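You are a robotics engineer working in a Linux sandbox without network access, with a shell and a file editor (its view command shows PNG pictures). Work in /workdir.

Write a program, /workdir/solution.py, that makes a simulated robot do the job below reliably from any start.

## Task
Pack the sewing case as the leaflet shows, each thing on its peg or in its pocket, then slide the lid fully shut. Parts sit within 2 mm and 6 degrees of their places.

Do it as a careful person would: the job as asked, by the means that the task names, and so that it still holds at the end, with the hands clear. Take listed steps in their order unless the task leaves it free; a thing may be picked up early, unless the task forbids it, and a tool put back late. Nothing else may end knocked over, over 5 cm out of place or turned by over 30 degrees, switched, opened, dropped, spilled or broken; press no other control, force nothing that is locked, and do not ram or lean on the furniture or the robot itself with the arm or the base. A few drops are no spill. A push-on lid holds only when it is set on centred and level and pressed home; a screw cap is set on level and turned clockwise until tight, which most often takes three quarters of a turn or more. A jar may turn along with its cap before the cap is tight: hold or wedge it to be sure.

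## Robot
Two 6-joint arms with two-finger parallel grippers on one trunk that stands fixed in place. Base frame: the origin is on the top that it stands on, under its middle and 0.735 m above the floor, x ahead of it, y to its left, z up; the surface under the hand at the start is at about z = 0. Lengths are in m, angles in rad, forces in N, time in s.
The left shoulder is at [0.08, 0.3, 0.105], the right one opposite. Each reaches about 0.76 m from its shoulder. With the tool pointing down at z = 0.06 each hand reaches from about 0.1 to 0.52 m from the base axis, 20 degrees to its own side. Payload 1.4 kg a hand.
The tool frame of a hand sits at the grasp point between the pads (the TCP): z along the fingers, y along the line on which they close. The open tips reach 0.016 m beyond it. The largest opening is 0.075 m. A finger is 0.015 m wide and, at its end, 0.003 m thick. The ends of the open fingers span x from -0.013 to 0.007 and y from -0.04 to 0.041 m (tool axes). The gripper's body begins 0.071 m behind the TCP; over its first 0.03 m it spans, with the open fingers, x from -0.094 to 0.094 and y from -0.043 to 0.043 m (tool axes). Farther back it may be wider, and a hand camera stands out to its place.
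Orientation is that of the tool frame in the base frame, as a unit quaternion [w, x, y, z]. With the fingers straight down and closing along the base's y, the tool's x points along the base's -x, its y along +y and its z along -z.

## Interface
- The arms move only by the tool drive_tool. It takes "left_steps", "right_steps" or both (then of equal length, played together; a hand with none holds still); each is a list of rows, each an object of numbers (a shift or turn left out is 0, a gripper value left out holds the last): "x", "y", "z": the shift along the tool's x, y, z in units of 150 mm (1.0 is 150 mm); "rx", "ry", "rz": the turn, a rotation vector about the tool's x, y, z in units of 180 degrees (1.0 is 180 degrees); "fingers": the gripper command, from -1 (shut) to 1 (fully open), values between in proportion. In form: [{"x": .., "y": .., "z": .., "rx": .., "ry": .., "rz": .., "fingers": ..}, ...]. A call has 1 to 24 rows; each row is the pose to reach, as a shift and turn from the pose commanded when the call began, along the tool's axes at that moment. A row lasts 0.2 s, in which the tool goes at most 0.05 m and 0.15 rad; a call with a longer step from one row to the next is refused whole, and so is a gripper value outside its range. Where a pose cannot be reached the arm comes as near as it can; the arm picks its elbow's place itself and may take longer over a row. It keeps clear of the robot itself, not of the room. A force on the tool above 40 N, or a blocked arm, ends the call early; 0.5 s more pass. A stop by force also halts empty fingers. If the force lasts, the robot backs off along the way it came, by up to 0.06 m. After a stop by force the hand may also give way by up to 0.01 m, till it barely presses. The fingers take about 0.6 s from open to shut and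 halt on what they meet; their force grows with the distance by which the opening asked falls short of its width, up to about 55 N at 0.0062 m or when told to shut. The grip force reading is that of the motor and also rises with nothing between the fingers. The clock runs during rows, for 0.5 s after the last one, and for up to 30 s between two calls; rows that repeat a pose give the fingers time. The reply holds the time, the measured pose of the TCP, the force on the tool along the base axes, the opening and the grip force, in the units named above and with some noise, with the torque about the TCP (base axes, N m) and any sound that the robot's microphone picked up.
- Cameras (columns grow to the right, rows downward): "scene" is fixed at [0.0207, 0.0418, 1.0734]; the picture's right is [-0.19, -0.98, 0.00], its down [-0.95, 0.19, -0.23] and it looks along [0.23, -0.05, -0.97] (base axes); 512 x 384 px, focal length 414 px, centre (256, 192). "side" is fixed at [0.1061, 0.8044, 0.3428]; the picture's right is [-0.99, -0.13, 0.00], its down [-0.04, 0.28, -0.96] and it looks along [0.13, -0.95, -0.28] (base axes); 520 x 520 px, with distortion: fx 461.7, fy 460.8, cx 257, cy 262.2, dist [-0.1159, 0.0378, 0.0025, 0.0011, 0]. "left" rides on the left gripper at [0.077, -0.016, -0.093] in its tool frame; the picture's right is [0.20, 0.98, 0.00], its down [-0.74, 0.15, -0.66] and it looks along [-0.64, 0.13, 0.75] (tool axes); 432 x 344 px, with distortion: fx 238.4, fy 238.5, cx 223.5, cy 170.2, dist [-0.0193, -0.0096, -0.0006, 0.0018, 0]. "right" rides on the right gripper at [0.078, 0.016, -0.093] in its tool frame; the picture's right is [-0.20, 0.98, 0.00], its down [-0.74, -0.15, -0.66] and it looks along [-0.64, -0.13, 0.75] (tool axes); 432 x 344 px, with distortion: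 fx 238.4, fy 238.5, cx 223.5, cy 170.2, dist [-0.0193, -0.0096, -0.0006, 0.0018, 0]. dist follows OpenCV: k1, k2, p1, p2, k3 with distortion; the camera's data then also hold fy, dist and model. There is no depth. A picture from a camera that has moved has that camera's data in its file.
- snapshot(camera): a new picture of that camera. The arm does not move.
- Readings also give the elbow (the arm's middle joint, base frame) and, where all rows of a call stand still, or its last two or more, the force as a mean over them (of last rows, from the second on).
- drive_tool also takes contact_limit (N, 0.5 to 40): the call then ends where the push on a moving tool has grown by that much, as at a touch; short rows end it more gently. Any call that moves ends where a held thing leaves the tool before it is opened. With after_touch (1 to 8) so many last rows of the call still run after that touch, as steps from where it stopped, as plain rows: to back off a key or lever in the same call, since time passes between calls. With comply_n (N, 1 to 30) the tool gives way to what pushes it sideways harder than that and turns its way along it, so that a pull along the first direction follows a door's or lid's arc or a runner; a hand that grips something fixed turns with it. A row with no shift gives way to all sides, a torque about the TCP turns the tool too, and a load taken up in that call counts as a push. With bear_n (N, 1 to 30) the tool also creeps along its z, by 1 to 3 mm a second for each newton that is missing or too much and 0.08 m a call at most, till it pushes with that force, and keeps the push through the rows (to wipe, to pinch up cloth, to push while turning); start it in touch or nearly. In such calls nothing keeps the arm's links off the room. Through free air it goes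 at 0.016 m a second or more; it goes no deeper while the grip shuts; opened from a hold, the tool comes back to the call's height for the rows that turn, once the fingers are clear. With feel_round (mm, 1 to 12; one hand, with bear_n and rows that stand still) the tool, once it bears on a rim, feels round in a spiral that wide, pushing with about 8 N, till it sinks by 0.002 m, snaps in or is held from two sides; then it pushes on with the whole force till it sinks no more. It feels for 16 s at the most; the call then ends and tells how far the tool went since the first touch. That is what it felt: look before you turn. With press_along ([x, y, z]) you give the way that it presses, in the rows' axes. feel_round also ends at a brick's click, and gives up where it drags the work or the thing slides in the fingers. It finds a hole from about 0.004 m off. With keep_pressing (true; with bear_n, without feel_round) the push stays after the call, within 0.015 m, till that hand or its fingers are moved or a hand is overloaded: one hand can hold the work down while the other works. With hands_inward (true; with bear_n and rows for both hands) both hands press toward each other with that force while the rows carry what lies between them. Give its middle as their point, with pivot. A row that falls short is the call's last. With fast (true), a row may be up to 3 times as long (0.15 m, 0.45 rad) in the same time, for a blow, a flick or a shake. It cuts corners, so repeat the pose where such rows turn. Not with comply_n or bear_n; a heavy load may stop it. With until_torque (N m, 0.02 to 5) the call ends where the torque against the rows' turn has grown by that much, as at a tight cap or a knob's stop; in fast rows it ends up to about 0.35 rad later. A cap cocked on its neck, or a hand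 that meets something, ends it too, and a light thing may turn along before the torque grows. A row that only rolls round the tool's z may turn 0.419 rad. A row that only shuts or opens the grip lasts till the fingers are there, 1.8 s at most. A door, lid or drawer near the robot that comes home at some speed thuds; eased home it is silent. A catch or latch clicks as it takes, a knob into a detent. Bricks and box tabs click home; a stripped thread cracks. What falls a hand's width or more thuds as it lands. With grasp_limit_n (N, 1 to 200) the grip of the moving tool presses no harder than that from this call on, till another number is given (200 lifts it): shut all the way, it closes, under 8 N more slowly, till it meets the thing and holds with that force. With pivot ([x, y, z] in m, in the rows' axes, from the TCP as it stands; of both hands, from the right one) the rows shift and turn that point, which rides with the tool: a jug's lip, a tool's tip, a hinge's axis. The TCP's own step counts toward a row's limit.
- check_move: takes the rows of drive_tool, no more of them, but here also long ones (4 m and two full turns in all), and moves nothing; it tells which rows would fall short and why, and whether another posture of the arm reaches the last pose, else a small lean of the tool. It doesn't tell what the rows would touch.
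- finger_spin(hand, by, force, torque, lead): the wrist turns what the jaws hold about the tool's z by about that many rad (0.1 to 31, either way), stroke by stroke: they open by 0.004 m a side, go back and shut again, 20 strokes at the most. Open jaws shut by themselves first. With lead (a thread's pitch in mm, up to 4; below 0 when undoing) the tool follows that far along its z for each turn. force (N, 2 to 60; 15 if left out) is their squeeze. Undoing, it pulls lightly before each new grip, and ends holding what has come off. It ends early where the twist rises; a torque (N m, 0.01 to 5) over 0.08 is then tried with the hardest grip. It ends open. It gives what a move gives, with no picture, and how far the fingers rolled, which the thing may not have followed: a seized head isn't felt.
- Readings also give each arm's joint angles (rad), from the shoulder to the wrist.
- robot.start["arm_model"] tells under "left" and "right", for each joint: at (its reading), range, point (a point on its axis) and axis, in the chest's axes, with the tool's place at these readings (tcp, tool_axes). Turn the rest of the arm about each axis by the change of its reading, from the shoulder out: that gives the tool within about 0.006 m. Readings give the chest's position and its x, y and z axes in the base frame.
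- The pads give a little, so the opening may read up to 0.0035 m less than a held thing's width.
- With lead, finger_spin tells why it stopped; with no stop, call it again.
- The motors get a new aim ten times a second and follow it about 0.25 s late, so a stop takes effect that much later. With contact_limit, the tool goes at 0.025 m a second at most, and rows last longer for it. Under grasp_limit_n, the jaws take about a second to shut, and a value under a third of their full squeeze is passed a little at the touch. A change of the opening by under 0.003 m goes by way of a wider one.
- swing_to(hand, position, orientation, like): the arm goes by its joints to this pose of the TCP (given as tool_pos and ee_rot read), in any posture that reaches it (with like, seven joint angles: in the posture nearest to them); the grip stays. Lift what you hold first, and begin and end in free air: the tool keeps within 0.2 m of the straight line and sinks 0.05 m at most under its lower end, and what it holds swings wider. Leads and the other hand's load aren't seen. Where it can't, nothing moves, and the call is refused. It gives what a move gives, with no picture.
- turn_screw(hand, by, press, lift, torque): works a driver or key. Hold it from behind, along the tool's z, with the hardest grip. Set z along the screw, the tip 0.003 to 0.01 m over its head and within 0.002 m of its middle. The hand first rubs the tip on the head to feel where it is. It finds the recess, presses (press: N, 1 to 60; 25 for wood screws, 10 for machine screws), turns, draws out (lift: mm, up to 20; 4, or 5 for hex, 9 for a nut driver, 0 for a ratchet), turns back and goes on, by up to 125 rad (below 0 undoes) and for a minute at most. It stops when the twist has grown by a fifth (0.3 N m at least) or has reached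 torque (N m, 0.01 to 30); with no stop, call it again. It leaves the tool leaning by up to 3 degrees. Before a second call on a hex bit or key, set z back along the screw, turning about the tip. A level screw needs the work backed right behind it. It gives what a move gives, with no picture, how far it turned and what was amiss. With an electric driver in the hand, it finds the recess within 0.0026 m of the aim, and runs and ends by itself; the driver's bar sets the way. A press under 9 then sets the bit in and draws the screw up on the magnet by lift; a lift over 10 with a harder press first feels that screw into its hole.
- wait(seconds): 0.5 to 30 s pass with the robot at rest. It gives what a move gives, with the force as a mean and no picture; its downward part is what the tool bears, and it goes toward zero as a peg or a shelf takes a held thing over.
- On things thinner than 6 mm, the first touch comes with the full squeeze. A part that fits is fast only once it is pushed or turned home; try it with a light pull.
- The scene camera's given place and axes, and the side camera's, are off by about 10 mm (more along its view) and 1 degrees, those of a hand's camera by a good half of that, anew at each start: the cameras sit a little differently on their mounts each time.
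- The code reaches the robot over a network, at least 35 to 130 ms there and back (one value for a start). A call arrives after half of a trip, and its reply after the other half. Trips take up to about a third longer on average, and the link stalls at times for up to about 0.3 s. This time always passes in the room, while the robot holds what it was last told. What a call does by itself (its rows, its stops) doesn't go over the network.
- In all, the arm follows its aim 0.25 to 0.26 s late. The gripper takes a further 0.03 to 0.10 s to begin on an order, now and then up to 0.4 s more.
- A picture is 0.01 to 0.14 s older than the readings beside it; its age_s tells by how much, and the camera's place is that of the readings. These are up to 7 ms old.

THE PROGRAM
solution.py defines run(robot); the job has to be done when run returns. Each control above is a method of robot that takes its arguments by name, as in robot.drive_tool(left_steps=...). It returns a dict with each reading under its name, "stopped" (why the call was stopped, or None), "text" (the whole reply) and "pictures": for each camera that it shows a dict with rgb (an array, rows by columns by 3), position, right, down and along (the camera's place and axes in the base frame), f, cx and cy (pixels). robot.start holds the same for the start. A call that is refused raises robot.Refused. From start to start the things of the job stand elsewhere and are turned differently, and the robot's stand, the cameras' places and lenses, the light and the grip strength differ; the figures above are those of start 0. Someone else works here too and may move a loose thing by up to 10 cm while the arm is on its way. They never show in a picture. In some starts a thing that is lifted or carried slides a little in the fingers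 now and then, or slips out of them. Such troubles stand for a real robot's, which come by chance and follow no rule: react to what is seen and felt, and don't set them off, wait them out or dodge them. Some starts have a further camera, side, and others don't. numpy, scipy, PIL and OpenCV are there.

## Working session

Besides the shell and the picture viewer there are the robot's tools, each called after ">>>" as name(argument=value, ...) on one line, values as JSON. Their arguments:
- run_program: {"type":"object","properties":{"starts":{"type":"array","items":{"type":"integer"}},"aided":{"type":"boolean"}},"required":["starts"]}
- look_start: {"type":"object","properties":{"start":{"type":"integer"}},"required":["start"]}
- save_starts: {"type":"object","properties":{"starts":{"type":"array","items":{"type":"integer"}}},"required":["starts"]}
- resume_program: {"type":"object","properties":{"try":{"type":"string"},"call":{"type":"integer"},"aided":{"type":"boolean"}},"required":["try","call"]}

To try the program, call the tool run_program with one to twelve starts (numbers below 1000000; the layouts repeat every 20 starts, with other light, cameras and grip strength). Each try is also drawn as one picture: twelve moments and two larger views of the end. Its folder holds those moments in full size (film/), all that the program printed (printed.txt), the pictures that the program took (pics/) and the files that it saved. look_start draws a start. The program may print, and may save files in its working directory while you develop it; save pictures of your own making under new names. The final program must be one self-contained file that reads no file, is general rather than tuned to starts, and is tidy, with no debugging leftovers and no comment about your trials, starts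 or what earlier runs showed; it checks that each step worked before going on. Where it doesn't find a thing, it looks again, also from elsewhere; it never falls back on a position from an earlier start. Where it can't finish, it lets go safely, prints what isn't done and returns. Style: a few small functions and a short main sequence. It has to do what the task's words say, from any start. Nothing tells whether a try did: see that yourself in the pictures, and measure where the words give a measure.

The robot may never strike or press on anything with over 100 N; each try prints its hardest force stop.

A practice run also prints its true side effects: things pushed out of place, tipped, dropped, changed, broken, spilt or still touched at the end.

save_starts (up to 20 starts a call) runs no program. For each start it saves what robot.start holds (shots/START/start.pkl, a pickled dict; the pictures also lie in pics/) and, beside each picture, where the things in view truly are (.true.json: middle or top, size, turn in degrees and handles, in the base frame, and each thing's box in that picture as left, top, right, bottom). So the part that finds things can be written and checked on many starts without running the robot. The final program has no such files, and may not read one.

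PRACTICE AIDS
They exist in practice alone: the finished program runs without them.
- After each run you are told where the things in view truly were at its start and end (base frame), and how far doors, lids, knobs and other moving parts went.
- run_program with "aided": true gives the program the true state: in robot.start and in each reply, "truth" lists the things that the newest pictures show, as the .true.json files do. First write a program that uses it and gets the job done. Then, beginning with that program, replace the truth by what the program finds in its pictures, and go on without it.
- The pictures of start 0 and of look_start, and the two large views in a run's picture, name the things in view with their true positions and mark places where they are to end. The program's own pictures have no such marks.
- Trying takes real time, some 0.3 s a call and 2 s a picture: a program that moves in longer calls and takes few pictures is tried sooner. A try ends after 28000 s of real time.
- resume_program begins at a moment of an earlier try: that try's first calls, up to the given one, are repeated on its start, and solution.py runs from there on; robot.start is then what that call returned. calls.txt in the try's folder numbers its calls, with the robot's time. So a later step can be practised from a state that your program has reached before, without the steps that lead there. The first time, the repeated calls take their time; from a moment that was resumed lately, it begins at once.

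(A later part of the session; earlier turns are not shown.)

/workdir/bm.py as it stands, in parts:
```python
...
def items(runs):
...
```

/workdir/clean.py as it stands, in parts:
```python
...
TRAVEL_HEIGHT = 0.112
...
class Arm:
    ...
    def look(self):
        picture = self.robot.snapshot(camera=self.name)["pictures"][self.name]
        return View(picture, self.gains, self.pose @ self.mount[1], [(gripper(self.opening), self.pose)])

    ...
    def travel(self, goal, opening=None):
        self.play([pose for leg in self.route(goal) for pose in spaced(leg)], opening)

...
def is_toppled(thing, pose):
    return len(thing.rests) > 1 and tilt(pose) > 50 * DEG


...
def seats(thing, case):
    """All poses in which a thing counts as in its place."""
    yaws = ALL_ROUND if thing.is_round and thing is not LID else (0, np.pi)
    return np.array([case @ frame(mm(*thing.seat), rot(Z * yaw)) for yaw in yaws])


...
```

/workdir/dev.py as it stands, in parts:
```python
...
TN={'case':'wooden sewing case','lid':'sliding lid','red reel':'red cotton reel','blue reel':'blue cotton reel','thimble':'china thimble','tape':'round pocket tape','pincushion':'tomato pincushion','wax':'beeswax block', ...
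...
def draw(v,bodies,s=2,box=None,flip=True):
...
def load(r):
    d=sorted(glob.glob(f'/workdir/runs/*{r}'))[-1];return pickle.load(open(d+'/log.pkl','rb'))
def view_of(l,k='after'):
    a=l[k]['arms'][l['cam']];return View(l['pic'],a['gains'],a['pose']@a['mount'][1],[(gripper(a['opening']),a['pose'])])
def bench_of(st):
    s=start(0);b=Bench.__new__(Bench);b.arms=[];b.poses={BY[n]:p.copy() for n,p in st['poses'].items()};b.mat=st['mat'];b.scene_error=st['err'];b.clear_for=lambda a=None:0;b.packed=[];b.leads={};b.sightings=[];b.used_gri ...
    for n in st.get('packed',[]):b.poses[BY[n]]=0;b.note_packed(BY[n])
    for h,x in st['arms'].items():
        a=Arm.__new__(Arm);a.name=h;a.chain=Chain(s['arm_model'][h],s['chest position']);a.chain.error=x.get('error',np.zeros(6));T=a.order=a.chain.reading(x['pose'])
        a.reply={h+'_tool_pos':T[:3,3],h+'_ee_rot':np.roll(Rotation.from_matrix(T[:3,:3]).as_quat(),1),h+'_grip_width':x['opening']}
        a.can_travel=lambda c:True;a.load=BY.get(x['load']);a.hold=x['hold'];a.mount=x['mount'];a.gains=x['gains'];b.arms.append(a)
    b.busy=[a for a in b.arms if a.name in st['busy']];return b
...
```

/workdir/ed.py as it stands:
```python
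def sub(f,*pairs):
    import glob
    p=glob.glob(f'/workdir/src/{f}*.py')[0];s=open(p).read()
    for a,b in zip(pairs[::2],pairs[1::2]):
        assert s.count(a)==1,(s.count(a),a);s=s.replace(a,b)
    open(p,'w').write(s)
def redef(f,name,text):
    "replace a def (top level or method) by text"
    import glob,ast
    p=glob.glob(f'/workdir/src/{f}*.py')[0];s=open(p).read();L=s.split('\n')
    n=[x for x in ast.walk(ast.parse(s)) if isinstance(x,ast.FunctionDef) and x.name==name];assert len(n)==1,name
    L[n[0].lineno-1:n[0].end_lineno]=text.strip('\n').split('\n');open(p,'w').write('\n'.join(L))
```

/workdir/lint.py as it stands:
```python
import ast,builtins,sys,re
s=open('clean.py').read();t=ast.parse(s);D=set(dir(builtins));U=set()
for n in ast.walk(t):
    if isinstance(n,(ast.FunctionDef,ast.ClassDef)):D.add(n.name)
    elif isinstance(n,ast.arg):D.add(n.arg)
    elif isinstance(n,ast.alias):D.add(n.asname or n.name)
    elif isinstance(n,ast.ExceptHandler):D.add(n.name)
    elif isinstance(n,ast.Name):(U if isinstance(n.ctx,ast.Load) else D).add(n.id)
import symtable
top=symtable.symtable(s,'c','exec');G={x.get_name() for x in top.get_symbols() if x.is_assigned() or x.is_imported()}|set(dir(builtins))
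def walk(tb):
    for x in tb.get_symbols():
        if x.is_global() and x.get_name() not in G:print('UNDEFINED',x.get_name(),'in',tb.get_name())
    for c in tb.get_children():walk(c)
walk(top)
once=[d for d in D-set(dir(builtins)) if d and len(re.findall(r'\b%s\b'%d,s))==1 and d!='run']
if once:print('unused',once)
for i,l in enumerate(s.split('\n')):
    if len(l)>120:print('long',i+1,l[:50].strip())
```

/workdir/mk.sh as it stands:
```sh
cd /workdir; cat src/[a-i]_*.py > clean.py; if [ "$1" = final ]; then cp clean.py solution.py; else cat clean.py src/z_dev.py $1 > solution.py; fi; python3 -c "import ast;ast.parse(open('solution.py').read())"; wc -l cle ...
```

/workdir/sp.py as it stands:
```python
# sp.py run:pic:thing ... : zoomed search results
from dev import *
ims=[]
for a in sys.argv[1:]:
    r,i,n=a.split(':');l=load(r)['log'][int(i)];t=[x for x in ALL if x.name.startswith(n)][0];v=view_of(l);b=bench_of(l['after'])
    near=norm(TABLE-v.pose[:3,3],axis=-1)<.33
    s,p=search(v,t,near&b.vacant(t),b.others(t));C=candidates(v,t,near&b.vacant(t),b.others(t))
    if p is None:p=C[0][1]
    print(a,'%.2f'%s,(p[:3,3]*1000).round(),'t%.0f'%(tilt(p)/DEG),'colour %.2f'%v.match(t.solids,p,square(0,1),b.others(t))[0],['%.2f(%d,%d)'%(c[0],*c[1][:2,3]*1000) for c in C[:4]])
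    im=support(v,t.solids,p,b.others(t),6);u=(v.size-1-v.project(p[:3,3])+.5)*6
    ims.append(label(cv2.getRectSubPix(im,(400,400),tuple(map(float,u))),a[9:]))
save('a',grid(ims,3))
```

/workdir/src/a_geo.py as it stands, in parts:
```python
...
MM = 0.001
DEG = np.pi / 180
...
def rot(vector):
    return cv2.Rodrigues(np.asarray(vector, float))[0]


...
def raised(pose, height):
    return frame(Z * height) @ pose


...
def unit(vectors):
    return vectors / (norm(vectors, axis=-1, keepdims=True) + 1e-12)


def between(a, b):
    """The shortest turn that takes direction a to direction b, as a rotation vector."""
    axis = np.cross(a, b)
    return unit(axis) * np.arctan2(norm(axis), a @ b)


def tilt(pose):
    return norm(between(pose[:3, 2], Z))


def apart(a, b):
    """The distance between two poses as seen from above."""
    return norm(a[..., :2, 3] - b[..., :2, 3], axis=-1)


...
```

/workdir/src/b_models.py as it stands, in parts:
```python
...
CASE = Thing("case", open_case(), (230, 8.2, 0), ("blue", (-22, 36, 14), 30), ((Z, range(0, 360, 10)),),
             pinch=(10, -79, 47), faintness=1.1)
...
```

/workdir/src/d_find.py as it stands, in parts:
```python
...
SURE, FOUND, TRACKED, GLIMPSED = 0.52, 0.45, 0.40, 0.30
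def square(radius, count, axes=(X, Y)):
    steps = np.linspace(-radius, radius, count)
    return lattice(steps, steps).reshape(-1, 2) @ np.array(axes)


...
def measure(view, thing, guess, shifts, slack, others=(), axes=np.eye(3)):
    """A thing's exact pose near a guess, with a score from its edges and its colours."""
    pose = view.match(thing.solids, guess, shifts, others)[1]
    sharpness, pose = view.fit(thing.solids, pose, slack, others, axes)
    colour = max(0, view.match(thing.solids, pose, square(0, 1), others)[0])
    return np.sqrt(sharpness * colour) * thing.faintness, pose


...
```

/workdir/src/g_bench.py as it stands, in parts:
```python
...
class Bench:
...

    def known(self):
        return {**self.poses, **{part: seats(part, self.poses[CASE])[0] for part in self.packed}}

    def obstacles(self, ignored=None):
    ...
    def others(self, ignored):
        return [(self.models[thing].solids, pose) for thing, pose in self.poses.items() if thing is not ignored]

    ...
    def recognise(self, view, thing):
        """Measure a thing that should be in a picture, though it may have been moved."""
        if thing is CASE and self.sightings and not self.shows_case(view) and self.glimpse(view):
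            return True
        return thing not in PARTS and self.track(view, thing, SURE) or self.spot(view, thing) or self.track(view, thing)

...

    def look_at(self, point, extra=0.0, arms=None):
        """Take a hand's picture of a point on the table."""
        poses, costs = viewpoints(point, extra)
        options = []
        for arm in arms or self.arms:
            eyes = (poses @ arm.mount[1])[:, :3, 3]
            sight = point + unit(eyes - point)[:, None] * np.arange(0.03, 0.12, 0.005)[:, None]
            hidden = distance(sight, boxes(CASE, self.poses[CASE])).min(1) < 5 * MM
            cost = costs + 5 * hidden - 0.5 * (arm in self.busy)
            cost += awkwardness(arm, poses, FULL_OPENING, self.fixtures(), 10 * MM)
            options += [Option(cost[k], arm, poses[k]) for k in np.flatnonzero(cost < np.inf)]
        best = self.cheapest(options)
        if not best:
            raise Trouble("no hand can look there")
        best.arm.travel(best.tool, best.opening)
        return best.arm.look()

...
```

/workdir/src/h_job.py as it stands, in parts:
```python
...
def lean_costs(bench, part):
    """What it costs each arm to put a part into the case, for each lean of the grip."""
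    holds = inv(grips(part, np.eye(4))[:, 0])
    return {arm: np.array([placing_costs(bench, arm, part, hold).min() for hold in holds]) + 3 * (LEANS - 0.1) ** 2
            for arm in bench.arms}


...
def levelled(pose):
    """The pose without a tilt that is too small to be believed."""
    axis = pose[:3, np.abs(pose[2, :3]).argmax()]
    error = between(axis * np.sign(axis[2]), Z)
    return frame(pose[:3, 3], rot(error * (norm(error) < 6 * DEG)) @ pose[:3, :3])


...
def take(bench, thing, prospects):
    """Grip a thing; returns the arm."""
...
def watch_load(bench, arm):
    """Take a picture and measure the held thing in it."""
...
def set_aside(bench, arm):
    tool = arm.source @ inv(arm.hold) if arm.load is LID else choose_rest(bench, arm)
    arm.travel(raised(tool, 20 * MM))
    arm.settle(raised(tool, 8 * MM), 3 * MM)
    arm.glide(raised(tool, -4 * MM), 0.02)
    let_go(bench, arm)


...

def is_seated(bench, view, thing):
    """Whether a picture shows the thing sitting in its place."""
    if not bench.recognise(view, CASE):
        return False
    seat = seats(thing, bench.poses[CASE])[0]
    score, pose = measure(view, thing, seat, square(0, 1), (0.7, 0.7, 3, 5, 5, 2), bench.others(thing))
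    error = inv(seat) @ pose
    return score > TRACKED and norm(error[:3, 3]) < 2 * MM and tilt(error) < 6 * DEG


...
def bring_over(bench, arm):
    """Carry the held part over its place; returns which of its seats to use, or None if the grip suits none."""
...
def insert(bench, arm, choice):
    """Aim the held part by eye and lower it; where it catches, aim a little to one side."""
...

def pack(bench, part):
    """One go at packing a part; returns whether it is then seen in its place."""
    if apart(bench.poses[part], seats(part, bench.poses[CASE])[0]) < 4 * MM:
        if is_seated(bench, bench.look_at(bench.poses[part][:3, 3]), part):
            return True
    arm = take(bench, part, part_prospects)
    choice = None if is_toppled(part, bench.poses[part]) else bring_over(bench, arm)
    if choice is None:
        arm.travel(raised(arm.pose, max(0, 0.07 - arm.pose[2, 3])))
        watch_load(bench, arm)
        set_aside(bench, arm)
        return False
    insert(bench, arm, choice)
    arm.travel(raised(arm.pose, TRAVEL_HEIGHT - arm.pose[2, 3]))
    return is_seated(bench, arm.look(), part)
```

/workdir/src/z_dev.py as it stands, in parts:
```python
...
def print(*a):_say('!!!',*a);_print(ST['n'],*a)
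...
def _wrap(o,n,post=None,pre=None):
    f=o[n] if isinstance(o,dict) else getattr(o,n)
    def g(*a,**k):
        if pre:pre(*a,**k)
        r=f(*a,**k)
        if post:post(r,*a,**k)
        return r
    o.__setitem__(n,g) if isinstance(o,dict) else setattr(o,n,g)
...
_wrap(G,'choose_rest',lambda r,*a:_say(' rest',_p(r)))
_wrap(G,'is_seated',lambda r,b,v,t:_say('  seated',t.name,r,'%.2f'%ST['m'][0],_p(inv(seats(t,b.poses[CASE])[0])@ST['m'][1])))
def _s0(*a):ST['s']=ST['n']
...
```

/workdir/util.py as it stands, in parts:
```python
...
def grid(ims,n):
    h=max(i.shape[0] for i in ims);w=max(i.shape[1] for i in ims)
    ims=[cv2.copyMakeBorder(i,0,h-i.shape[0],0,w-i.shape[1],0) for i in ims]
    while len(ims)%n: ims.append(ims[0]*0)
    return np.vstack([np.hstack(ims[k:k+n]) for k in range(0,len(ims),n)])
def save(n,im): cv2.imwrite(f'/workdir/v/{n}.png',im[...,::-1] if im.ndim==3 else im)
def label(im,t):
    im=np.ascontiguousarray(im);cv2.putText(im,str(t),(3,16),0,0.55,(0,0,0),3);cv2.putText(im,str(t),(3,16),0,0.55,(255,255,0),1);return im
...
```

View /workdir/v/a.png

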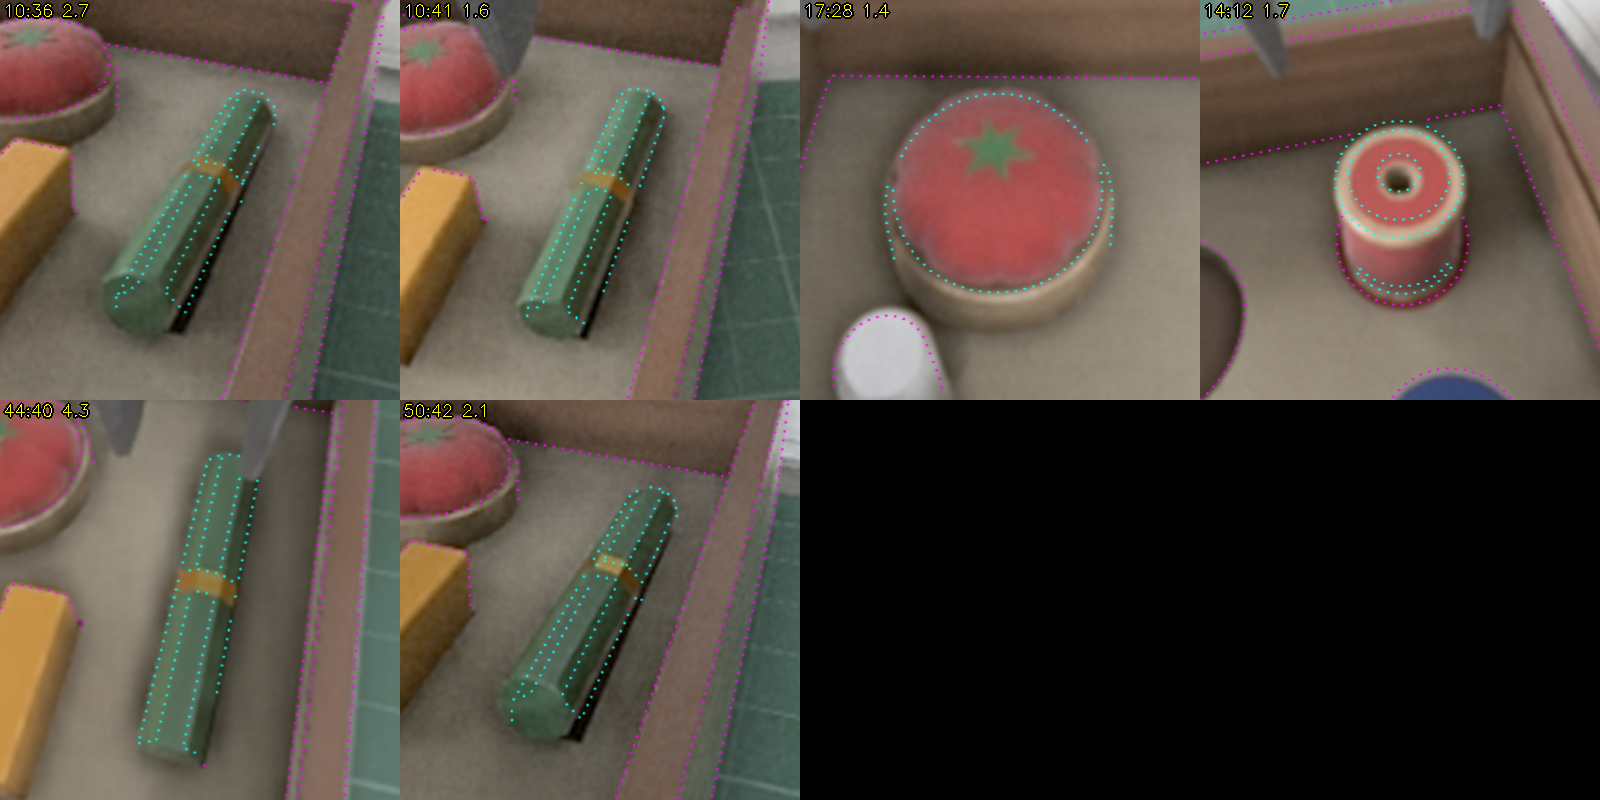

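```bash
cd /workdir && export OMP_NUM_THREADS=1; cat > t.py <<'E'
from ed import *
redef('h_','is_seated','''
def looks_seated(bench, view, part):
    """Whether a picture shows the part in its place, leaving aside errors along the line of sight."""
    if not bench.recognise(view, CASE):
        return False
    seat = bench.seat(part)
    sight = rot(between(Z, unit((seat - view.pose)[:3, 3])))
    score, pose = measure(view, part, seat, square(0, 1), (1.5, 1.5, 0.1, 2, 2, 1), bench.others(part), sight)
    return score > TRACKED and norm((pose - seat)[:3, 3]) < 1.5 * MM


def is_seated(bench, view, part):
    """Check a packed part in this picture, and in a second one from the side."""
    place = bench.seat(part)[:3, 3]
    across = unit((view.pose[:3, 3] - place) * [1, 1, 0])
    return looks_seated(bench, view, part) and looks_seated(bench, bench.look_at(place, across=across), part)
''')
redef('h_','pack','''
def pack(bench, part):
    """One go at packing a part; returns whether it is then seen in its place.

    A part that lay on its side, or could only be taken awkwardly, is merely stood somewhere better."""
    if apart(bench.poses[part], bench.seat(part)) < 4 * MM:
        if is_seated(bench, bench.look_at(bench.seat(part)[:3, 3]), part):
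            return True
    arm = take(bench, part, part_prospects)
    askew = tilt(inv(arm.pose @ arm.hold) @ levelled(arm.source)) > 8 * DEG
    choice = None if askew or is_toppled(part, arm.source) else bring_over(bench, arm)
    if choice is None:
        arm.travel(raised(arm.pose, max(0, 0.07 - arm.pose[2, 3])))
        watch_load(bench, arm)
        set_aside(bench, arm)
        return False
    insert(bench, arm, choice)
    arm.travel(raised(arm.pose, TRAVEL_HEIGHT - arm.pose[2, 3]))
    return is_seated(bench, arm.look(), part)
''')
sub('g_','''    def known(self):
        return {**self.poses, **{part: seats(part, self.poses[CASE])[0] for part in self.packed}}
''','''    def seat(self, part):
        return seats(part, self.poses[CASE])[0]

    def known(self):
        return {**self.poses, **{part: self.seat(part) for part in self.packed}}
''','''extra=0.0, arms=None):
        """Take a hand's picture of a point on the table."""''','''extra=0.0, arms=None, across=(0, 0, 0)):
        """Take a hand's picture of a point on the table, if wished looking across some direction."""''',
'''            cost = costs + 5 * hidden - 0.5 * (arm in self.busy)''','''            cost = costs + 5 * hidden - 0.5 * (arm in self.busy) + 6 * (unit((eyes - point) * [1, 1, 0]) @ across) ** 2''')
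sub('z_',"_wrap(G,'is_seated'","_wrap(G,'looks_seated'")
E
python3 t.py; sh mk.sh
```

```text
1607 clean.py
```

>>> run_program(starts=[51,52,53,55,56,58,45,47,48,59,70], aided=true)

```text
start 51: the program ran to its end; ended at 647 s after 401 calls; force stops 0; side effects: none; picture: runs/024_start51/film.png
truly, at the start (base frame, m): wooden sewing case middle [0.359, 0.039, 0.035], turned -90.0 degrees; red cotton reel middle [0.199, 0.319, 0.021], turned -70.0 degrees; blue cotton reel middle [0.189, 0.132, 0.021], turned 115.0 degrees; china thimble middle [0.251, 0.132, 0.018], turned -72.0 degrees; tomato pincushion middle [0.409, 0.227, 0.023], turned 121.0 degrees; round pocket tape middle [0.146, -0.014, 0.011], turned -166.0 degrees; beeswax block middle [0.423, 0.35, 0.02], turned -59.0 degrees; green needle case middle [0.224, 0.049, 0.014], turned -170.0 degrees; sliding lid middle [0.233, -0.322, 0.019], turned 71.0 degrees; sewing case project board middle [0.329, 0.009, 0.003], turned -90.0 degrees; sewing case leaflet middle [0.621, 0.032, 0.133], turned -90.0 degrees
truly, at the end (base frame, m): wooden sewing case middle [0.359, 0.139, 0.035], turned -92.0 degrees; red cotton reel middle [0.397, 0.21, 0.035], turned 136.0 degrees; blue cotton reel middle [0.396, 0.16, 0.035], turned 171.0 degrees; china thimble middle [0.398, 0.118, 0.032], turned 20.0 degrees; tomato pincushion middle [0.379, 0.076, 0.029], turned 28.0 degrees; round pocket tape middle [0.332, 0.204, 0.023], turned -152.0 degrees; beeswax block middle [0.353, 0.139, 0.026], turned -91.0 degrees; green needle case middle [0.311, 0.104, 0.022], turned -139.0 degrees; sliding lid middle [0.359, 0.135, 0.066], turned 88.0 degrees; sewing case project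 board middle [0.329, 0.009, 0.003], turned -90.0 degrees
302 Trying again: the lid is not seen shut
325 Trying again: the case is not where it was
361 Trying again: the case is not where it was

start 52: the program ran to its end; ended at 526 s after 339 calls; force stops 0; side effects: none; picture: runs/024_start52/film.png
truly, at the start (base frame, m): wooden sewing case middle [0.364, -0.031, 0.035], turned -88.0 degrees; red cotton reel middle [0.37, 0.214, 0.021], turned 27.0 degrees; blue cotton reel middle [0.176, 0.061, 0.021], turned 134.0 degrees; china thimble middle [0.378, 0.164, 0.018], turned 44.0 degrees; tomato pincushion middle [0.38, 0.304, 0.02], turned -103.0 degrees; round pocket tape middle [0.186, -0.197, 0.017], turned 162.0 degrees; beeswax block middle [0.44, 0.227, 0.02], turned -118.0 degrees; green needle case middle [0.229, -0.026, 0.014], turned -168.0 degrees; sliding lid middle [0.34, -0.287, 0.019], turned 99.0 degrees; sewing case project board middle [0.335, -0.062, 0.003], turned -88.0 degrees; sewing case leaflet middle [0.623, -0.084, 0.133], turned -90.0 degrees; winder project board middle [0.259, -0.06, -0.228], turned -90.0 degrees
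truly, at the end (base frame, m): wooden sewing case middle [0.364, -0.031, 0.035], turned -88.0 degrees; red cotton reel middle [0.398, 0.042, 0.035], turned -13.0 degrees; blue cotton reel middle [0.4, -0.007, 0.035], turned 60.0 degrees; china thimble middle [0.404, -0.049, 0.032], turned 67.0 degrees; tomato pincushion middle [0.388, -0.091, 0.029], turned 172.0 degrees; round pocket tape middle [0.334, 0.033, 0.023], turned 130.0 degrees; beeswax block middle [0.358, -0.031, 0.026], turned 92.0 degrees; green needle case middle [0.32, -0.068, 0.022], turned -160.0 degrees; sliding lid middle [0.364, -0.035, 0.066], turned 92.0 degrees; folded pink t-shirt middle [0.247, 0.745, 0.031], turned -89.0 degrees; folded pink t-shirt middle [0.25, 0.749, 0.01], turned -91.0 degrees; sewing case project board middle [0.335, -0.062, 0.003], turned -88.0 degrees; black lower mast middle [0.189, -0.352, -0.314], turned -90.0 degrees; silver upper mast middle [0.189, -0.298, -0.312], turned -90.0 degrees
291 Trying again: the right arm stopped: stopped in row 5 (right hand): the held thing left the tool; the commanded pose is now the measured one

start 53: the program ran to its end; ended at 565 s after 347 calls; force stops 0; side effects: none; picture: runs/024_start53/film.png
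truly, at the start (base frame, m): wooden sewing case middle [0.372, 0.11, 0.035], turned -87.0 degrees; red cotton reel middle [0.454, 0.406, 0.021], turned -88.0 degrees; blue cotton reel middle [0.185, 0.083, 0.021], turned -103.0 degrees; china thimble middle [0.447, 0.294, 0.018], turned -64.0 degrees; tomato pincushion middle [0.197, 0.352, 0.023], turned 140.0 degrees; round pocket tape middle [0.195, -0.014, 0.017], turned -27.0 degrees; beeswax block middle [0.377, 0.329, 0.02], turned 59.0 degrees; green needle case middle [0.237, 0.113, 0.014], turned -172.0 degrees; sliding lid middle [0.38, -0.244, 0.019], turned -101.0 degrees; sewing case project board middle [0.344, 0.079, 0.003], turned -87.0 degrees; sewing case leaflet middle [0.635, 0.09, 0.133], turned -90.0 degrees
truly, at the end (base frame, m): wooden sewing case middle [0.372, 0.11, 0.035], turned -87.0 degrees; red cotton reel middle [0.404, 0.184, 0.035], turned 164.0 degrees; blue cotton reel middle [0.407, 0.134, 0.035], turned -59.0 degrees; china thimble middle [0.413, 0.091, 0.032], turned -60.0 degrees; tomato pincushion middle [0.397, 0.049, 0.029], turned -24.0 degrees; round pocket tape middle [0.341, 0.173, 0.023], turned -27.0 degrees; beeswax block middle [0.367, 0.109, 0.026], turned -87.0 degrees; green needle case middle [0.329, 0.072, 0.022], turned -160.0 degrees; sliding lid middle [0.373, 0.106, 0.066], turned -87.0 degrees; sewing case project board middle [0.344, 0.079, 0.003], turned -87.0 degrees
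189 Trying again: the fingers missed the wax
263 Trying again: the case is not where it was
288 Trying again: the case is not where it was

start 55: the program ran to its end; ended at 164 s after 95 calls; force stops 0; side effects: none; picture: runs/024_start55/film.png
truly, at the start (base frame, m): wooden sewing case middle [0.384, 0.106, 0.035], turned -90.0 degrees; red cotton reel middle [0.518, 0.457, 0.015], turned 99.0 degrees; blue cotton reel middle [0.188, 0.031, 0.02], turned 1.0 degrees; china thimble middle [0.283, 0.347, 0.018], turned 28.0 degrees; tomato pincushion middle [0.401, 0.335, 0.023], turned -24.0 degrees; round pocket tape middle [0.199, -0.133, 0.017], turned -75.0 degrees; beeswax block middle [0.195, 0.087, 0.02], turned 52.0 degrees; green needle case middle [0.249, 0.116, 0.014], turned -177.0 degrees; sliding lid middle [0.369, -0.155, 0.019], turned -79.0 degrees; sewing case project board middle [0.354, 0.076, 0.003], turned -90.0 degrees; sewing case leaflet middle [0.638, 0.09, 0.133], turned -90.0 degrees
truly, at the end (base frame, m): wooden sewing case middle [0.384, 0.106, 0.035], turned -90.0 degrees; red cotton reel middle [0.518, 0.457, 0.015], turned 99.0 degrees; blue cotton reel middle [0.188, 0.031, 0.02], turned 1.0 degrees; china thimble middle [0.283, 0.347, 0.018], turned 28.0 degrees; tomato pincushion middle [0.401, 0.335, 0.023], turned -24.0 degrees; round pocket tape middle [0.199, -0.133, 0.017], turned -75.0 degrees; beeswax block middle [0.195, 0.087, 0.02], turned 52.0 degrees; green needle case middle [0.249, 0.116, 0.014], turned -177.0 degrees; sliding lid middle [0.369, -0.155, 0.019], turned -79.0 degrees; sewing case project board middle [0.354, 0.076, 0.003], turned -90.0 degrees
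94 Stopped because the red reel is nowhere to be seen. Not in place: red reel, blue reel, thimble, tape, pincushion, wax, needle case, lid.

start 56: the program ran to its end; ended at 475 s after 301 calls; force stops 0; side effects: none; picture: runs/024_start56/film.png
truly, at the start (base frame, m): wooden sewing case middle [0.385, 0.02, 0.035], turned -90.0 degrees; red cotton reel middle [0.226, 0.131, 0.021], turned -56.0 degrees; blue cotton reel middle [0.251, -0.137, 0.021], turned -32.0 degrees; china thimble middle [0.479, 0.179, 0.018], turned -173.0 degrees; tomato pincushion middle [0.379, 0.348, 0.021], turned 118.0 degrees; round pocket tape middle [0.145, -0.005, 0.011], turned -40.0 degrees; beeswax block middle [0.481, 0.304, 0.02], turned -159.0 degrees; green needle case middle [0.25, 0.03, 0.014], turned -176.0 degrees; sliding lid middle [0.415, -0.238, 0.019], turned -90.0 degrees; sewing case project board middle [0.355, -0.01, 0.003], turned -90.0 degrees; sewing case leaflet middle [0.637, -0.064, 0.133], turned -90.0 degrees
truly, at the end (base frame, m): wooden sewing case middle [0.385, 0.02, 0.035], turned -90.0 degrees; red cotton reel middle [0.421, 0.092, 0.035], turned -99.0 degrees; blue cotton reel middle [0.421, 0.042, 0.035], turned 24.0 degrees; china thimble middle [0.425, 0.001, 0.032], turned 162.0 degrees; tomato pincushion middle [0.408, -0.042, 0.029], turned -15.0 degrees; round pocket tape middle [0.357, 0.085, 0.023], turned -24.0 degrees; beeswax block middle [0.379, 0.02, 0.026], turned 89.0 degrees; green needle case middle [0.339, -0.016, 0.022], turned 0.0 degrees; sliding lid middle [0.385, 0.016, 0.066], turned -90.0 degrees; folded pink t-shirt middle [0.247, 0.795, 0.031], turned -89.0 degrees;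 folded pink t-shirt middle [0.25, 0.799, 0.01], turned -91.0 degrees

start 58: the program ran to its end; ended at 513 s after 313 calls; force stops 0; side effects: none; picture: runs/024_start58/film.png
truly, at the start (base frame, m): wooden sewing case middle [0.385, -0.03, 0.035], turned -90.0 degrees; red cotton reel middle [0.499, 0.307, 0.015], turned -179.0 degrees; blue cotton reel middle [0.222, -0.324, 0.021], turned 155.0 degrees; china thimble middle [0.252, 0.05, 0.018], turned -177.0 degrees; tomato pincushion middle [0.477, 0.233, 0.023], turned -20.0 degrees; round pocket tape middle [0.248, -0.122, 0.017], turned -103.0 degrees; beeswax block middle [0.222, 0.232, 0.02], turned 1.0 degrees; green needle case middle [0.25, -0.02, 0.014], turned -175.0 degrees; sliding lid middle [0.415, -0.288, 0.019], turned -90.0 degrees; sewing case project board middle [0.355, -0.06, 0.003], turned -90.0 degrees; sewing case leaflet middle [0.635, -0.042, 0.133], turned -92.0 degrees
truly, at the end (base frame, m): wooden sewing case middle [0.385, -0.03, 0.035], turned -90.0 degrees; red cotton reel middle [0.421, 0.042, 0.035], turned 107.0 degrees; blue cotton reel middle [0.421, -0.008, 0.035], turned 173.0 degrees; china thimble middle [0.425, -0.051, 0.032], turned 93.0 degrees; tomato pincushion middle [0.407, -0.091, 0.029], turned -82.0 degrees; round pocket tape middle [0.357, 0.035, 0.023], turned -15.0 degrees; beeswax block middle [0.379, -0.03, 0.026], turned -90.0 degrees; green needle case middle [0.339, -0.066, 0.022], turned -162.0 degrees; sliding lid middle [0.385, -0.034, 0.066], turned -90.0 degrees; folded pink t-shirt middle [0.247, 0.745, 0.031], turned -89.0 degrees; folded pink t-shirt middle [0.25, 0.749, 0.01], turned -91.0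 degrees; sewing case project board middle [0.355, -0.06, 0.003], turned -90.0 degrees

start 45: the program ran to its end; ended at 767 s after 472 calls; force stops 0; side effects: none; picture: runs/024_start45/film.png
truly, at the start (base frame, m): wooden sewing case middle [0.36, 0.013, 0.035], turned -106.0 degrees; red cotton reel middle [0.393, 0.23, 0.021], turned 89.0 degrees; blue cotton reel middle [0.123, -0.021, 0.018], turned -119.0 degrees; china thimble middle [0.15, 0.134, 0.018], turned -131.0 degrees; tomato pincushion middle [0.435, 0.332, 0.021], turned 155.0 degrees; round pocket tape middle [0.182, -0.154, 0.017], turned 126.0 degrees; beeswax block middle [0.139, 0.218, 0.019], turned -129.0 degrees; green needle case middle [0.196, 0.021, 0.014], turned -178.0 degrees; sliding lid middle [0.357, -0.271, 0.019], turned -82.0 degrees; sewing case project board middle [0.3, -0.022, 0.003], turned -91.0 degrees; sewing case leaflet middle [0.591, 0.009, 0.133], turned -92.0 degrees
truly, at the end (base frame, m): wooden sewing case middle [0.358, 0.007, 0.035], turned -107.0 degrees; red cotton reel middle [0.413, 0.065, 0.035], turned -6.0 degrees; blue cotton reel middle [0.399, 0.017, 0.035], turned -167.0 degrees; china thimble middle [0.391, -0.024, 0.032], turned -134.0 degrees; tomato pincushion middle [0.361, -0.059, 0.029], turned 9.0 degrees; round pocket tape middle [0.35, 0.076, 0.023], turned 37.0 degrees; beeswax block middle [0.352, 0.008, 0.026], turned 73.0 degrees; green needle case middle [0.303, -0.015, 0.022], turned -173.0 degrees; sliding lid middle [0.357, 0.003, 0.066], turned -107.0 degrees; folded pink t-shirt middle [0.197, 0.795, 0.031], turned -89.0 degrees; folded pink t-shirt middle [0.2, 0.799, 0.01],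 turned -91.0 degrees; sewing case project board middle [0.3, -0.022, 0.003], turned -91.0 degrees
41 Trying again: the fingers missed the red reel
364 Trying again: the lid is not seen shut
432 Trying again: the case is not where it was

start 47: the program ran to its end; ended at 486 s after 300 calls; force stops 0; side effects: none; picture: runs/024_start47/film.png
truly, at the start (base frame, m): wooden sewing case middle [0.385, -0.03, 0.035], turned -90.0 degrees; red cotton reel middle [0.44, 0.156, 0.021], turned 98.0 degrees; blue cotton reel middle [0.288, -0.182, 0.021], turned 16.0 degrees; china thimble middle [0.109, 0.007, 0.012], turned 143.0 degrees; tomato pincushion middle [0.363, 0.228, 0.023], turned 135.0 degrees; round pocket tape middle [0.147, -0.124, 0.011], turned -125.0 degrees; beeswax block middle [0.254, 0.058, 0.02], turned -28.0 degrees; green needle case middle [0.25, -0.02, 0.014], turned -175.0 degrees; sliding lid middle [0.398, -0.317, 0.019], turned -5.0 degrees; sewing case project board middle [0.355, -0.06, 0.003], turned -90.0 degrees; sewing case leaflet middle [0.64, -0.073, 0.133], turned -92.0 degrees
truly, at the end (base frame, m): wooden sewing case middle [0.385, -0.03, 0.035], turned -90.0 degrees; red cotton reel middle [0.421, 0.042, 0.035], turned 19.0 degrees; blue cotton reel middle [0.421, -0.008, 0.035], turned -29.0 degrees; china thimble middle [0.425, -0.049, 0.032], turned 67.0 degrees; tomato pincushion middle [0.407, -0.092, 0.029], turned 75.0 degrees; round pocket tape middle [0.357, 0.035, 0.023], turned -170.0 degrees; beeswax block middle [0.379, -0.03, 0.026], turned -90.0 degrees; green needle case middle [0.339, -0.066, 0.022], turned 0.0 degrees; sliding lid middle [0.385, -0.034, 0.066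], turned -90.0 degrees; folded pink t-shirt middle [0.247, 0.745, 0.031], turned -89.0 degrees; folded pink t-shirt middle [0.25, 0.749, 0.01], turned -91.0 degrees; sewing case project board middle [0.355, -0.06, 0.003], turned -90.0 degrees

start 48: the program ran to its end; ended at 553 s after 357 calls; force stops 0; side effects: none; picture: runs/024_start48/film.png
truly, at the start (base frame, m): wooden sewing case middle [0.371, 0.05, 0.035], turned -90.0 degrees; red cotton reel middle [0.242, 0.344, 0.021], turned -106.0 degrees; blue cotton reel middle [0.228, -0.051, 0.021], turned -176.0 degrees; china thimble middle [0.471, 0.395, 0.009], turned 179.0 degrees; tomato pincushion middle [0.331, 0.386, 0.02], turned -5.0 degrees; round pocket tape middle [0.137, -0.135, 0.011], turned -83.0 degrees; beeswax block middle [0.444, 0.322, 0.02], turned 81.0 degrees; green needle case middle [0.236, 0.06, 0.014], turned -178.0 degrees; sliding lid middle [0.388, -0.305, 0.019], turned -105.0 degrees; sewing case project board middle [0.341, 0.02, 0.003], turned -90.0 degrees; sewing case leaflet middle [0.635, 0.004, 0.133], turned -88.0 degrees
truly, at the end (base frame, m): wooden sewing case middle [0.371, 0.05, 0.035], turned -90.0 degrees; red cotton reel middle [0.407, 0.122, 0.035], turned -180.0 degrees; blue cotton reel middle [0.407, 0.073, 0.035], turned -102.0 degrees; china thimble middle [0.412, 0.03, 0.032], turned -171.0 degrees; tomato pincushion middle [0.393, -0.012, 0.029], turned -107.0 degrees; round pocket tape middle [0.343, 0.114, 0.023], turned -109.0 degrees; beeswax block middle [0.365, 0.05, 0.026], turned -89.0 degrees; green needle case middle [0.325, 0.014, 0.022], turned -162.0 degrees; sliding lid middle [0.372,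 0.047, 0.066], turned -90.0 degrees; sewing case project board middle [0.341, 0.02, 0.003], turned -90.0 degrees
41 Trying again: the fingers missed the red reel
336 Trying again: the lid is not seen shut

start 59: the program ran to its end; ended at 332 s after 205 calls; force stops 0; side effects: none; picture: runs/024_start59/film.png
truly, at the start (base frame, m): wooden sewing case middle [0.355, -0.032, 0.035], turned -89.0 degrees; red cotton reel middle [0.18, 0.125, 0.021], turned -121.0 degrees; blue cotton reel middle [0.239, -0.115, 0.021], turned 16.0 degrees; china thimble middle [0.212, 0.174, 0.018], turned -177.0 degrees; tomato pincushion middle [0.486, 0.202, 0.022], turned -34.0 degrees; round pocket tape middle [0.197, -0.262, 0.017], turned 114.0 degrees; beeswax block middle [0.399, 0.312, 0.008], turned 20.0 degrees; green needle case middle [0.22, -0.025, 0.014], turned -179.0 degrees; sliding lid middle [0.379, -0.327, 0.019], turned 89.0 degrees; sewing case leaflet middle [0.625, -0.146, 0.133], turned -90.0 degrees; sewing case project board middle [0.326, -0.063, 0.003], turned -89.0 degrees
truly, at the end (base frame, m): wooden sewing case middle [0.355, -0.032, 0.035], turned -89.0 degrees; red cotton reel middle [0.389, 0.041, 0.035], turned -154.0 degrees; blue cotton reel middle [0.391, -0.009, 0.035], turned 26.0 degrees; china thimble middle [0.396, -0.051, 0.032], turned 118.0 degrees; tomato pincushion middle [0.486, 0.202, 0.022], turned -34.0 degrees; round pocket tape middle [0.201, 0.14, 0.017], turned 85.0 degrees; beeswax block middle [0.399, 0.312, 0.008], turned 20.0 degrees; green needle case middle [0.22, -0.025, 0.014], turned -179.0 degrees; sliding lid middle [0.379, -0.327, 0.019], turned 89.0 degrees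; sewing case project board middle [0.326, -0.063, 0.003], turned -89.0 degrees
150 Trying again: the tape is not properly in the fingers
162 Trying again: no hand can take the tape
168 Trying again: no hand can take the tape
174 Trying again: no hand can take the tape
180 Trying again: no hand can take the tape
186 Trying again: no hand can take the tape
192 Trying again: no hand can take the tape
198 Trying again: no hand can take the tape
204 Trying again: no hand can take the tape
204 Stopped because the tape would not go into its place. Not in place: tape, pincushion, wax, needle case, lid.

start 70: the program ran to its end; ended at 549 s after 349 calls; force stops 0; side effects: none; picture: runs/024_start70/film.png
truly, at the start (base frame, m): wooden sewing case middle [0.39, -0.015, 0.035], turned 0.0 degrees; red cotton reel middle [0.345, 0.291, 0.021], turned -156.0 degrees; blue cotton reel middle [0.2, -0.048, 0.021], turned -91.0 degrees; china thimble middle [0.345, 0.111, 0.018], turned 79.0 degrees; tomato pincushion middle [0.212, 0.185, 0.023], turned 128.0 degrees; round pocket tape middle [0.251, -0.237, 0.017], turned 61.0 degrees; beeswax block middle [0.122, 0.039, 0.014], turned -118.0 degrees; green needle case middle [0.25, 0.03, 0.014], turned 159.0 degrees; sliding lid middle [0.398, -0.298, 0.019], turned 105.0 degrees; sewing case project board middle [0.355, -0.01, 0.003], turned -90.0 degrees; sewing case leaflet middle [0.637, -0.059, 0.133], turned -88.0 degrees
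truly, at the end (base frame, m): wooden sewing case middle [0.37, -0.014, 0.035], turned -85.0 degrees; red cotton reel middle [0.398, 0.062, 0.035], turned 89.0 degrees; blue cotton reel middle [0.403, 0.012, 0.035], turned -146.0 degrees; china thimble middle [0.412, -0.03, 0.032], turned 10.0 degrees; tomato pincushion middle [0.397, -0.073, 0.029], turned -19.0 degrees; round pocket tape middle [0.336, 0.048, 0.023], turned -12.0 degrees; beeswax block middle [0.364, -0.014, 0.026], turned -85.0 degrees; green needle case middle [0.327, -0.054, 0.022], turned -166.0 degrees; sliding lid middle [0.37, -0.017, 0.066], turned 95.0 degrees; sewing case project board middle [0.355, -0.01, 0.003], turned -90.0 degrees
```

```bash
cd /workdir && export OMP_NUM_THREADS=1; grep -n "red reel\|locate\|mat" runs/024_start55/trace.txt | head -20; echo; awk '/===== tape/{p=1} p' runs/024_start59/trace.txt | head -32 | cut -c1-110; echo; grep -B1 -A14 "is_shut False" runs/024_start51/trace.txt | cut -c1-120| head -40; grep -h is_shut runs/024*/trace.txt
```

```text
2:  5 locate case
5:  8 locate case
9: 12 locate lid
13: 15 locate tape
18: 18 locate blue reel
25: 21 locate red reel
29: 25   spot red reel False 0.33 -
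31: 28   spot red reel False 0.45 -
34: 31   spot red reel False 0.33 -
36: 34   spot red reel False 0.44 -
44: 51   spot red reel False 0.40 -
46: 54   spot red reel False 0.43 -
50: 60   spot red reel False 0.39 -
53: 63   spot red reel False 0.33 -
56: 66   spot red reel False 0.34 -
59: 69   spot red reel False 0.30 -
69: 94 !!! Stopped because the red reel is nowhere to be seen. Not in place: red reel, blue reel, thimble, tape, pincushion, wax, needle case, lid.

112 ===== tape cpu 45
112 cal [ 1.7 -0.5  0.4 -3.3 -0.5  1.8] [-2.9  1.1 -0.5  3.5 -1.2 -0.5] [356.7 -43.    5.7] h-92 t0.2
113  grip right [ 190.3 -262.4   36. ] h-120 t10.0 open 60 cost 5.7
115 pic 24 right
115   track case False 0.50 [356.7 -43.    5.7] h-92 t0.2
115   spot case True 0.49 [358.9 -42.2   7.3] h-92 t0.2
115   spot tape True 0.57 [ 186.1 -266.6   20.5] h1 t1.7
115  no option of 0
117  grip left [ 186.1 -262.1   34.3] h90 t30.0 open 60 cost 10.3
120 pic 25 left
120   spot tape True 0.80 [ 193.  -269.3   25.7] h2 t1.2
121  grip left [ 191.8 -265.    39.5] h105 t30.0 open 60 cost 9.6
127    settle 3 [-0.3  0.8 -1. ]
128  took tape w 42.7 [ 1.7  0.  13.8] axis [-29.7  -0. ]
130 pic 26 left
130   held 0.72 [-0.6  0.3 13.4] axis [-28.4  -0.1]
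130  rest [ 207.9 -217.5   28.7] h105 t28.0
136 cal [ 1.7 -0.5  0.4 -3.3 -0.5  1.8] [-2.9  1.  -0.4  3.5 -1.2 -0.6] [358.7 -42.5   6.8] h-92 t0.2
137  grip left [ 206.8 -218.9   37.6] h105 t30.0 open 60 cost 8.0
139 pic 27 left
139   spot tape True 0.82 [ 207.5 -223.1   24.7] h1 t1.3
140  grip left [ 206.4 -218.8   38.4] h105 t30.0 open 60 cost 9.0
143    settle 1 [-0.5  0.3 -1.6]
144  took tape w 42.7 [ 1.8  0.  13.1] axis [-29.8  -0. ]
146 pic 28 left
146   held 0.77 [ 1.8  0.2 13.6] axis [-29.2   0.1]
146   track case True 0.66 [358.2 -41.5   6.3] h-91 t0.1
150 pic 29 left
150   held 0.00 [ 1.8 -0.  13.6] axis [-29.2   0. ]
150 !!! Trying again: the tape is not properly in the fingers
150  rest [211.1 141.1  30. ] h75 t30.0
156 locate case

302 pic 54 right
302  is_shut False 0.39 0.52 [-0.6  0.1 -0. ] felt gap 0.0
302 !!! Trying again: the lid is not seen shut
302 locate case
305 pic 55 right
305 locate lid
308 pic 56 right
308   spot lid False 0.45 [356.2  37.1  67.2] h91 t0.6
310 pic 57 scene
313 pic 58 right
313   spot lid True 0.45 [340.6  36.3  73.9] h90 t4.5
313 cal [ 0.   0.3  0.   0.2 -0.2 -3.3] [ 0.3  0.8 -0.6  0.6  1.   0.8] [356.4  41.9   5.2] h-89 t0.2
314  grip right [338.4  34.1  83.4] h-135 t20.0 open 36 cost 0.1
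316 pic 59 right
316   track lid False 0.42 [340.6  36.3  73.9] h90 t4.5
316   spot lid True 0.47 [363.4  37.1  68.2] h90 t0.9
364  is_shut False 0.47 0.41 [ 0.1 -0.1  0.1] felt gap 0.2
471  is_shut True 0.48 0.62 [-0.2  0.   0.1] felt gap 0.0
299  is_shut True 0.57 0.58 [-0.1 -0.   0.1] felt gap 0.0
336  is_shut False 0.42 0.65 [-0.3  0.1 -0. ] felt gap 0.0
356  is_shut True 0.65 0.60 [ 0.5 -0.  -0. ] felt gap 0.0
302  is_shut False 0.39 0.52 [-0.6  0.1 -0. ] felt gap 0.0
400  is_shut True 0.59 0.63 [ 0.3 -0.  -0.1] felt gap 0.0
338  is_shut True 0.69 0.67 [ 0.  -0.1  0.1] felt gap 0.0
346  is_shut True 0.59 0.64 [ 0.4  0.1 -0.1] felt gap 0.0
300  is_shut True 0.66 0.65 [ 0.1 -0.   0.2] felt gap 0.0
312  is_shut True 0.61 0.63 [ 0.5 -0.   0.3] felt gap 0.0
348  is_shut True 0.65 0.64 [-0.1  0.   0.1] felt gap 0.0
```

```bash
cd /workdir && export OMP_NUM_THREADS=1; sed -n 25,46p runs/024_start55/trace.txt | grep pic | tr '\n' ' '; python3 sp.py 024_start55:7:red 024_start55:9:red; cp v/a.png v/b.png; cat > t.py <<'E'
from dev import *
D=load('024_start59');L=D['log']
for i in range(27,33):x=L[i]['truth'][TN['tape']];print(i,x['centre'],x['tilt'])
for m in D['moves']:
    if 145<=m[0]<=155:print(m[0],m[3]['left_grip_width'],m[3]['stopped'],m[3]['left_tool_pos'])
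ims=[]
for i in (28,29,31,32):
    l=L[i];v=view_of(l);b=bench_of(l['after']);ims.append(label(draw(v,b.others(None),1),str(i)))
ims.append(cv2.resize(np.array(Image.open('v/b.png'))[:,:400],(432,344)));ims.append(cv2.resize(np.array(Image.open('v/b.png'))[:,400:800],(432,344)))
save('a',grid(ims,3))
E
python3 t.py;awk '/===== tape/{p=1} p' runs/024_start59/trace.txt | sed -n 32,42p | cut -c1-110
```

```text
 25 pic 6 left  28 pic 7 left  31 pic 8 left  34 pic 9 left  38 pic 10 right  41 pic 11 right  44 pic 12 right  48 pic 13 left  51 pic 14 left  54 pic 15 left 024_start55:7:red 0.45 [518. 458.  16.] t2 colour 0.59 ['0.53(515,456)', '0.47(515,454)', '0.46(518,456)', '0.44(515,456)']
024_start55:9:red 0.44 [518. 457.  15.] t2 colour 0.59 ['0.54(515,454)', '0.47(515,454)', '0.46(518,454)', '0.44(515,454)']
27 [0.209, -0.216, 0.017] 0
28 [0.332, 0.028, 0.094] 0
29 [0.326, 0.033, 0.036] 0
30 [0.201, 0.14, 0.017] 0
31 [0.201, 0.14, 0.017] 0
32 [0.201, 0.14, 0.017] 0
145 0.0427 None [0.3388, 0.0404, 0.1045]
147 0.0427 None [0.3342, 0.0433, 0.1046]
148 0.0427 None [0.3338, 0.0431, 0.0678]
149 0.0427 None [0.3327, 0.0448, 0.0466]
151 0.0427 None [0.21, 0.1515, 0.0507]
152 0.0427 None [0.2077, 0.153, 0.0342]
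153 0.0427 None [0.2079, 0.1525, 0.0267]
154 0.0427 None [0.2072, 0.152, 0.0267]
155 0.0496 None [0.2075, 0.1523, 0.0267]
156 locate case
159 pic 30 left
159   track case True 0.60 [358.  -42.2   5.6] h-91 t0.3
159 locate tape
162 pic 31 left
162   track case True 0.58 [360.4 -44.8   1.6] h-91 t0.5
162   spot tape True 0.87 [210.  136.9  15.9] h1 t0.6
162 cal [ 1.8 -0.2 -0.  -3.2 -0.5  1.8] [-3.   0.9 -0.2  3.4 -1.2 -0.7] [360.3 -46.1   2.5] h-91 t0.4
162  no option of 0
162 !!! Trying again: no hand can take the tape
162 locate caseTraceback (most recent call last):
  File "/workdir/t.py", line 9, in <module>
    ims.append(cv2.resize(np.array(Image.open('v/b.png'))[:,:400],(432,344)));ims.append(cv2.resize(np.array(Image.open('v/b.png'))[:,400:800],(432,344)))
                                   ^^^^^
NameError: name 'Image' is not defined
```

View /workdir/v/a.png

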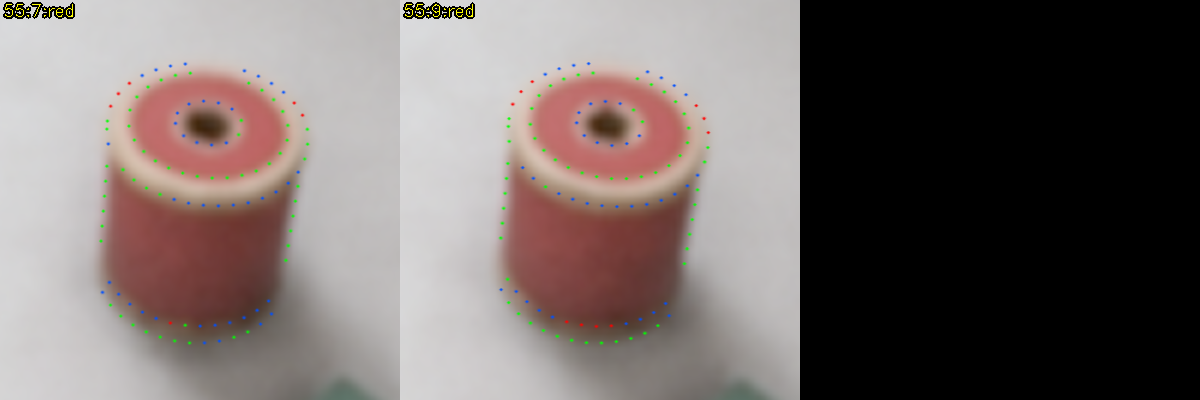

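```bash
cd /workdir && export OMP_NUM_THREADS=1; cat > t.py <<'E'
from dev import *
np.set_printoptions(precision=1,suppress=True,linewidth=200)
D=load('024_start59');L=D['log'];t=BY['tape']
for i,k in ((24,'before'),(24,'after'),(31,'after')):
    b=bench_of(L[i][k]);print(i,*lean_costs(b,t).values(),{x.name:tuple((p[:3,3]*1000).round().tolist()) for x,p in b.poses.items()},np.array(b.mat).ravel()*1000)
ims=[]
for i in (24,28,29,31):
    l=L[i];v=view_of(l);b=bench_of(l['after']);ims.append(label(draw(v,b.others(None),1.5),str(i)))
save('a',grid(ims,2))
E
python3 t.py
```

```text
24 [5.7 5.6 5.8 6.1 6.5 inf inf inf inf] [6.  5.5 6.1 6.5 6.9 inf inf inf inf] {'case': (357.0, -43.0, 6.0), 'lid': (374.0, -335.0, 22.0), 'tape': (191.0, -261.0, 21.0), 'needle case': (223.0, -28.0, 15.0), 'pincushion': (324.0, 16.0, 46.0), 'wax': (404.0, 312.0, 12.0)} [ 154. -402.  482.  290.]
24 [inf inf inf 8.7 inf inf inf inf inf] [inf inf inf inf inf inf inf inf inf] {'case': (359.0, -42.0, 7.0), 'lid': (374.0, -335.0, 22.0), 'tape': (186.0, -267.0, 21.0), 'needle case': (223.0, -28.0, 15.0), 'pincushion': (324.0, 16.0, 46.0), 'wax': (404.0, 312.0, 12.0)} [ 154. -402.  482.  290.]
31 [inf inf inf inf inf inf inf inf inf] [inf inf inf inf inf inf inf inf inf] {'case': (360.0, -46.0, 3.0), 'lid': (374.0, -335.0, 22.0), 'tape': (210.0, 137.0, 16.0), 'needle case': (223.0, -28.0, 15.0), 'pincushion': (324.0, 16.0, 46.0), 'wax': (404.0, 312.0, 12.0)} [ 154. -402.  482.  290.]
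```

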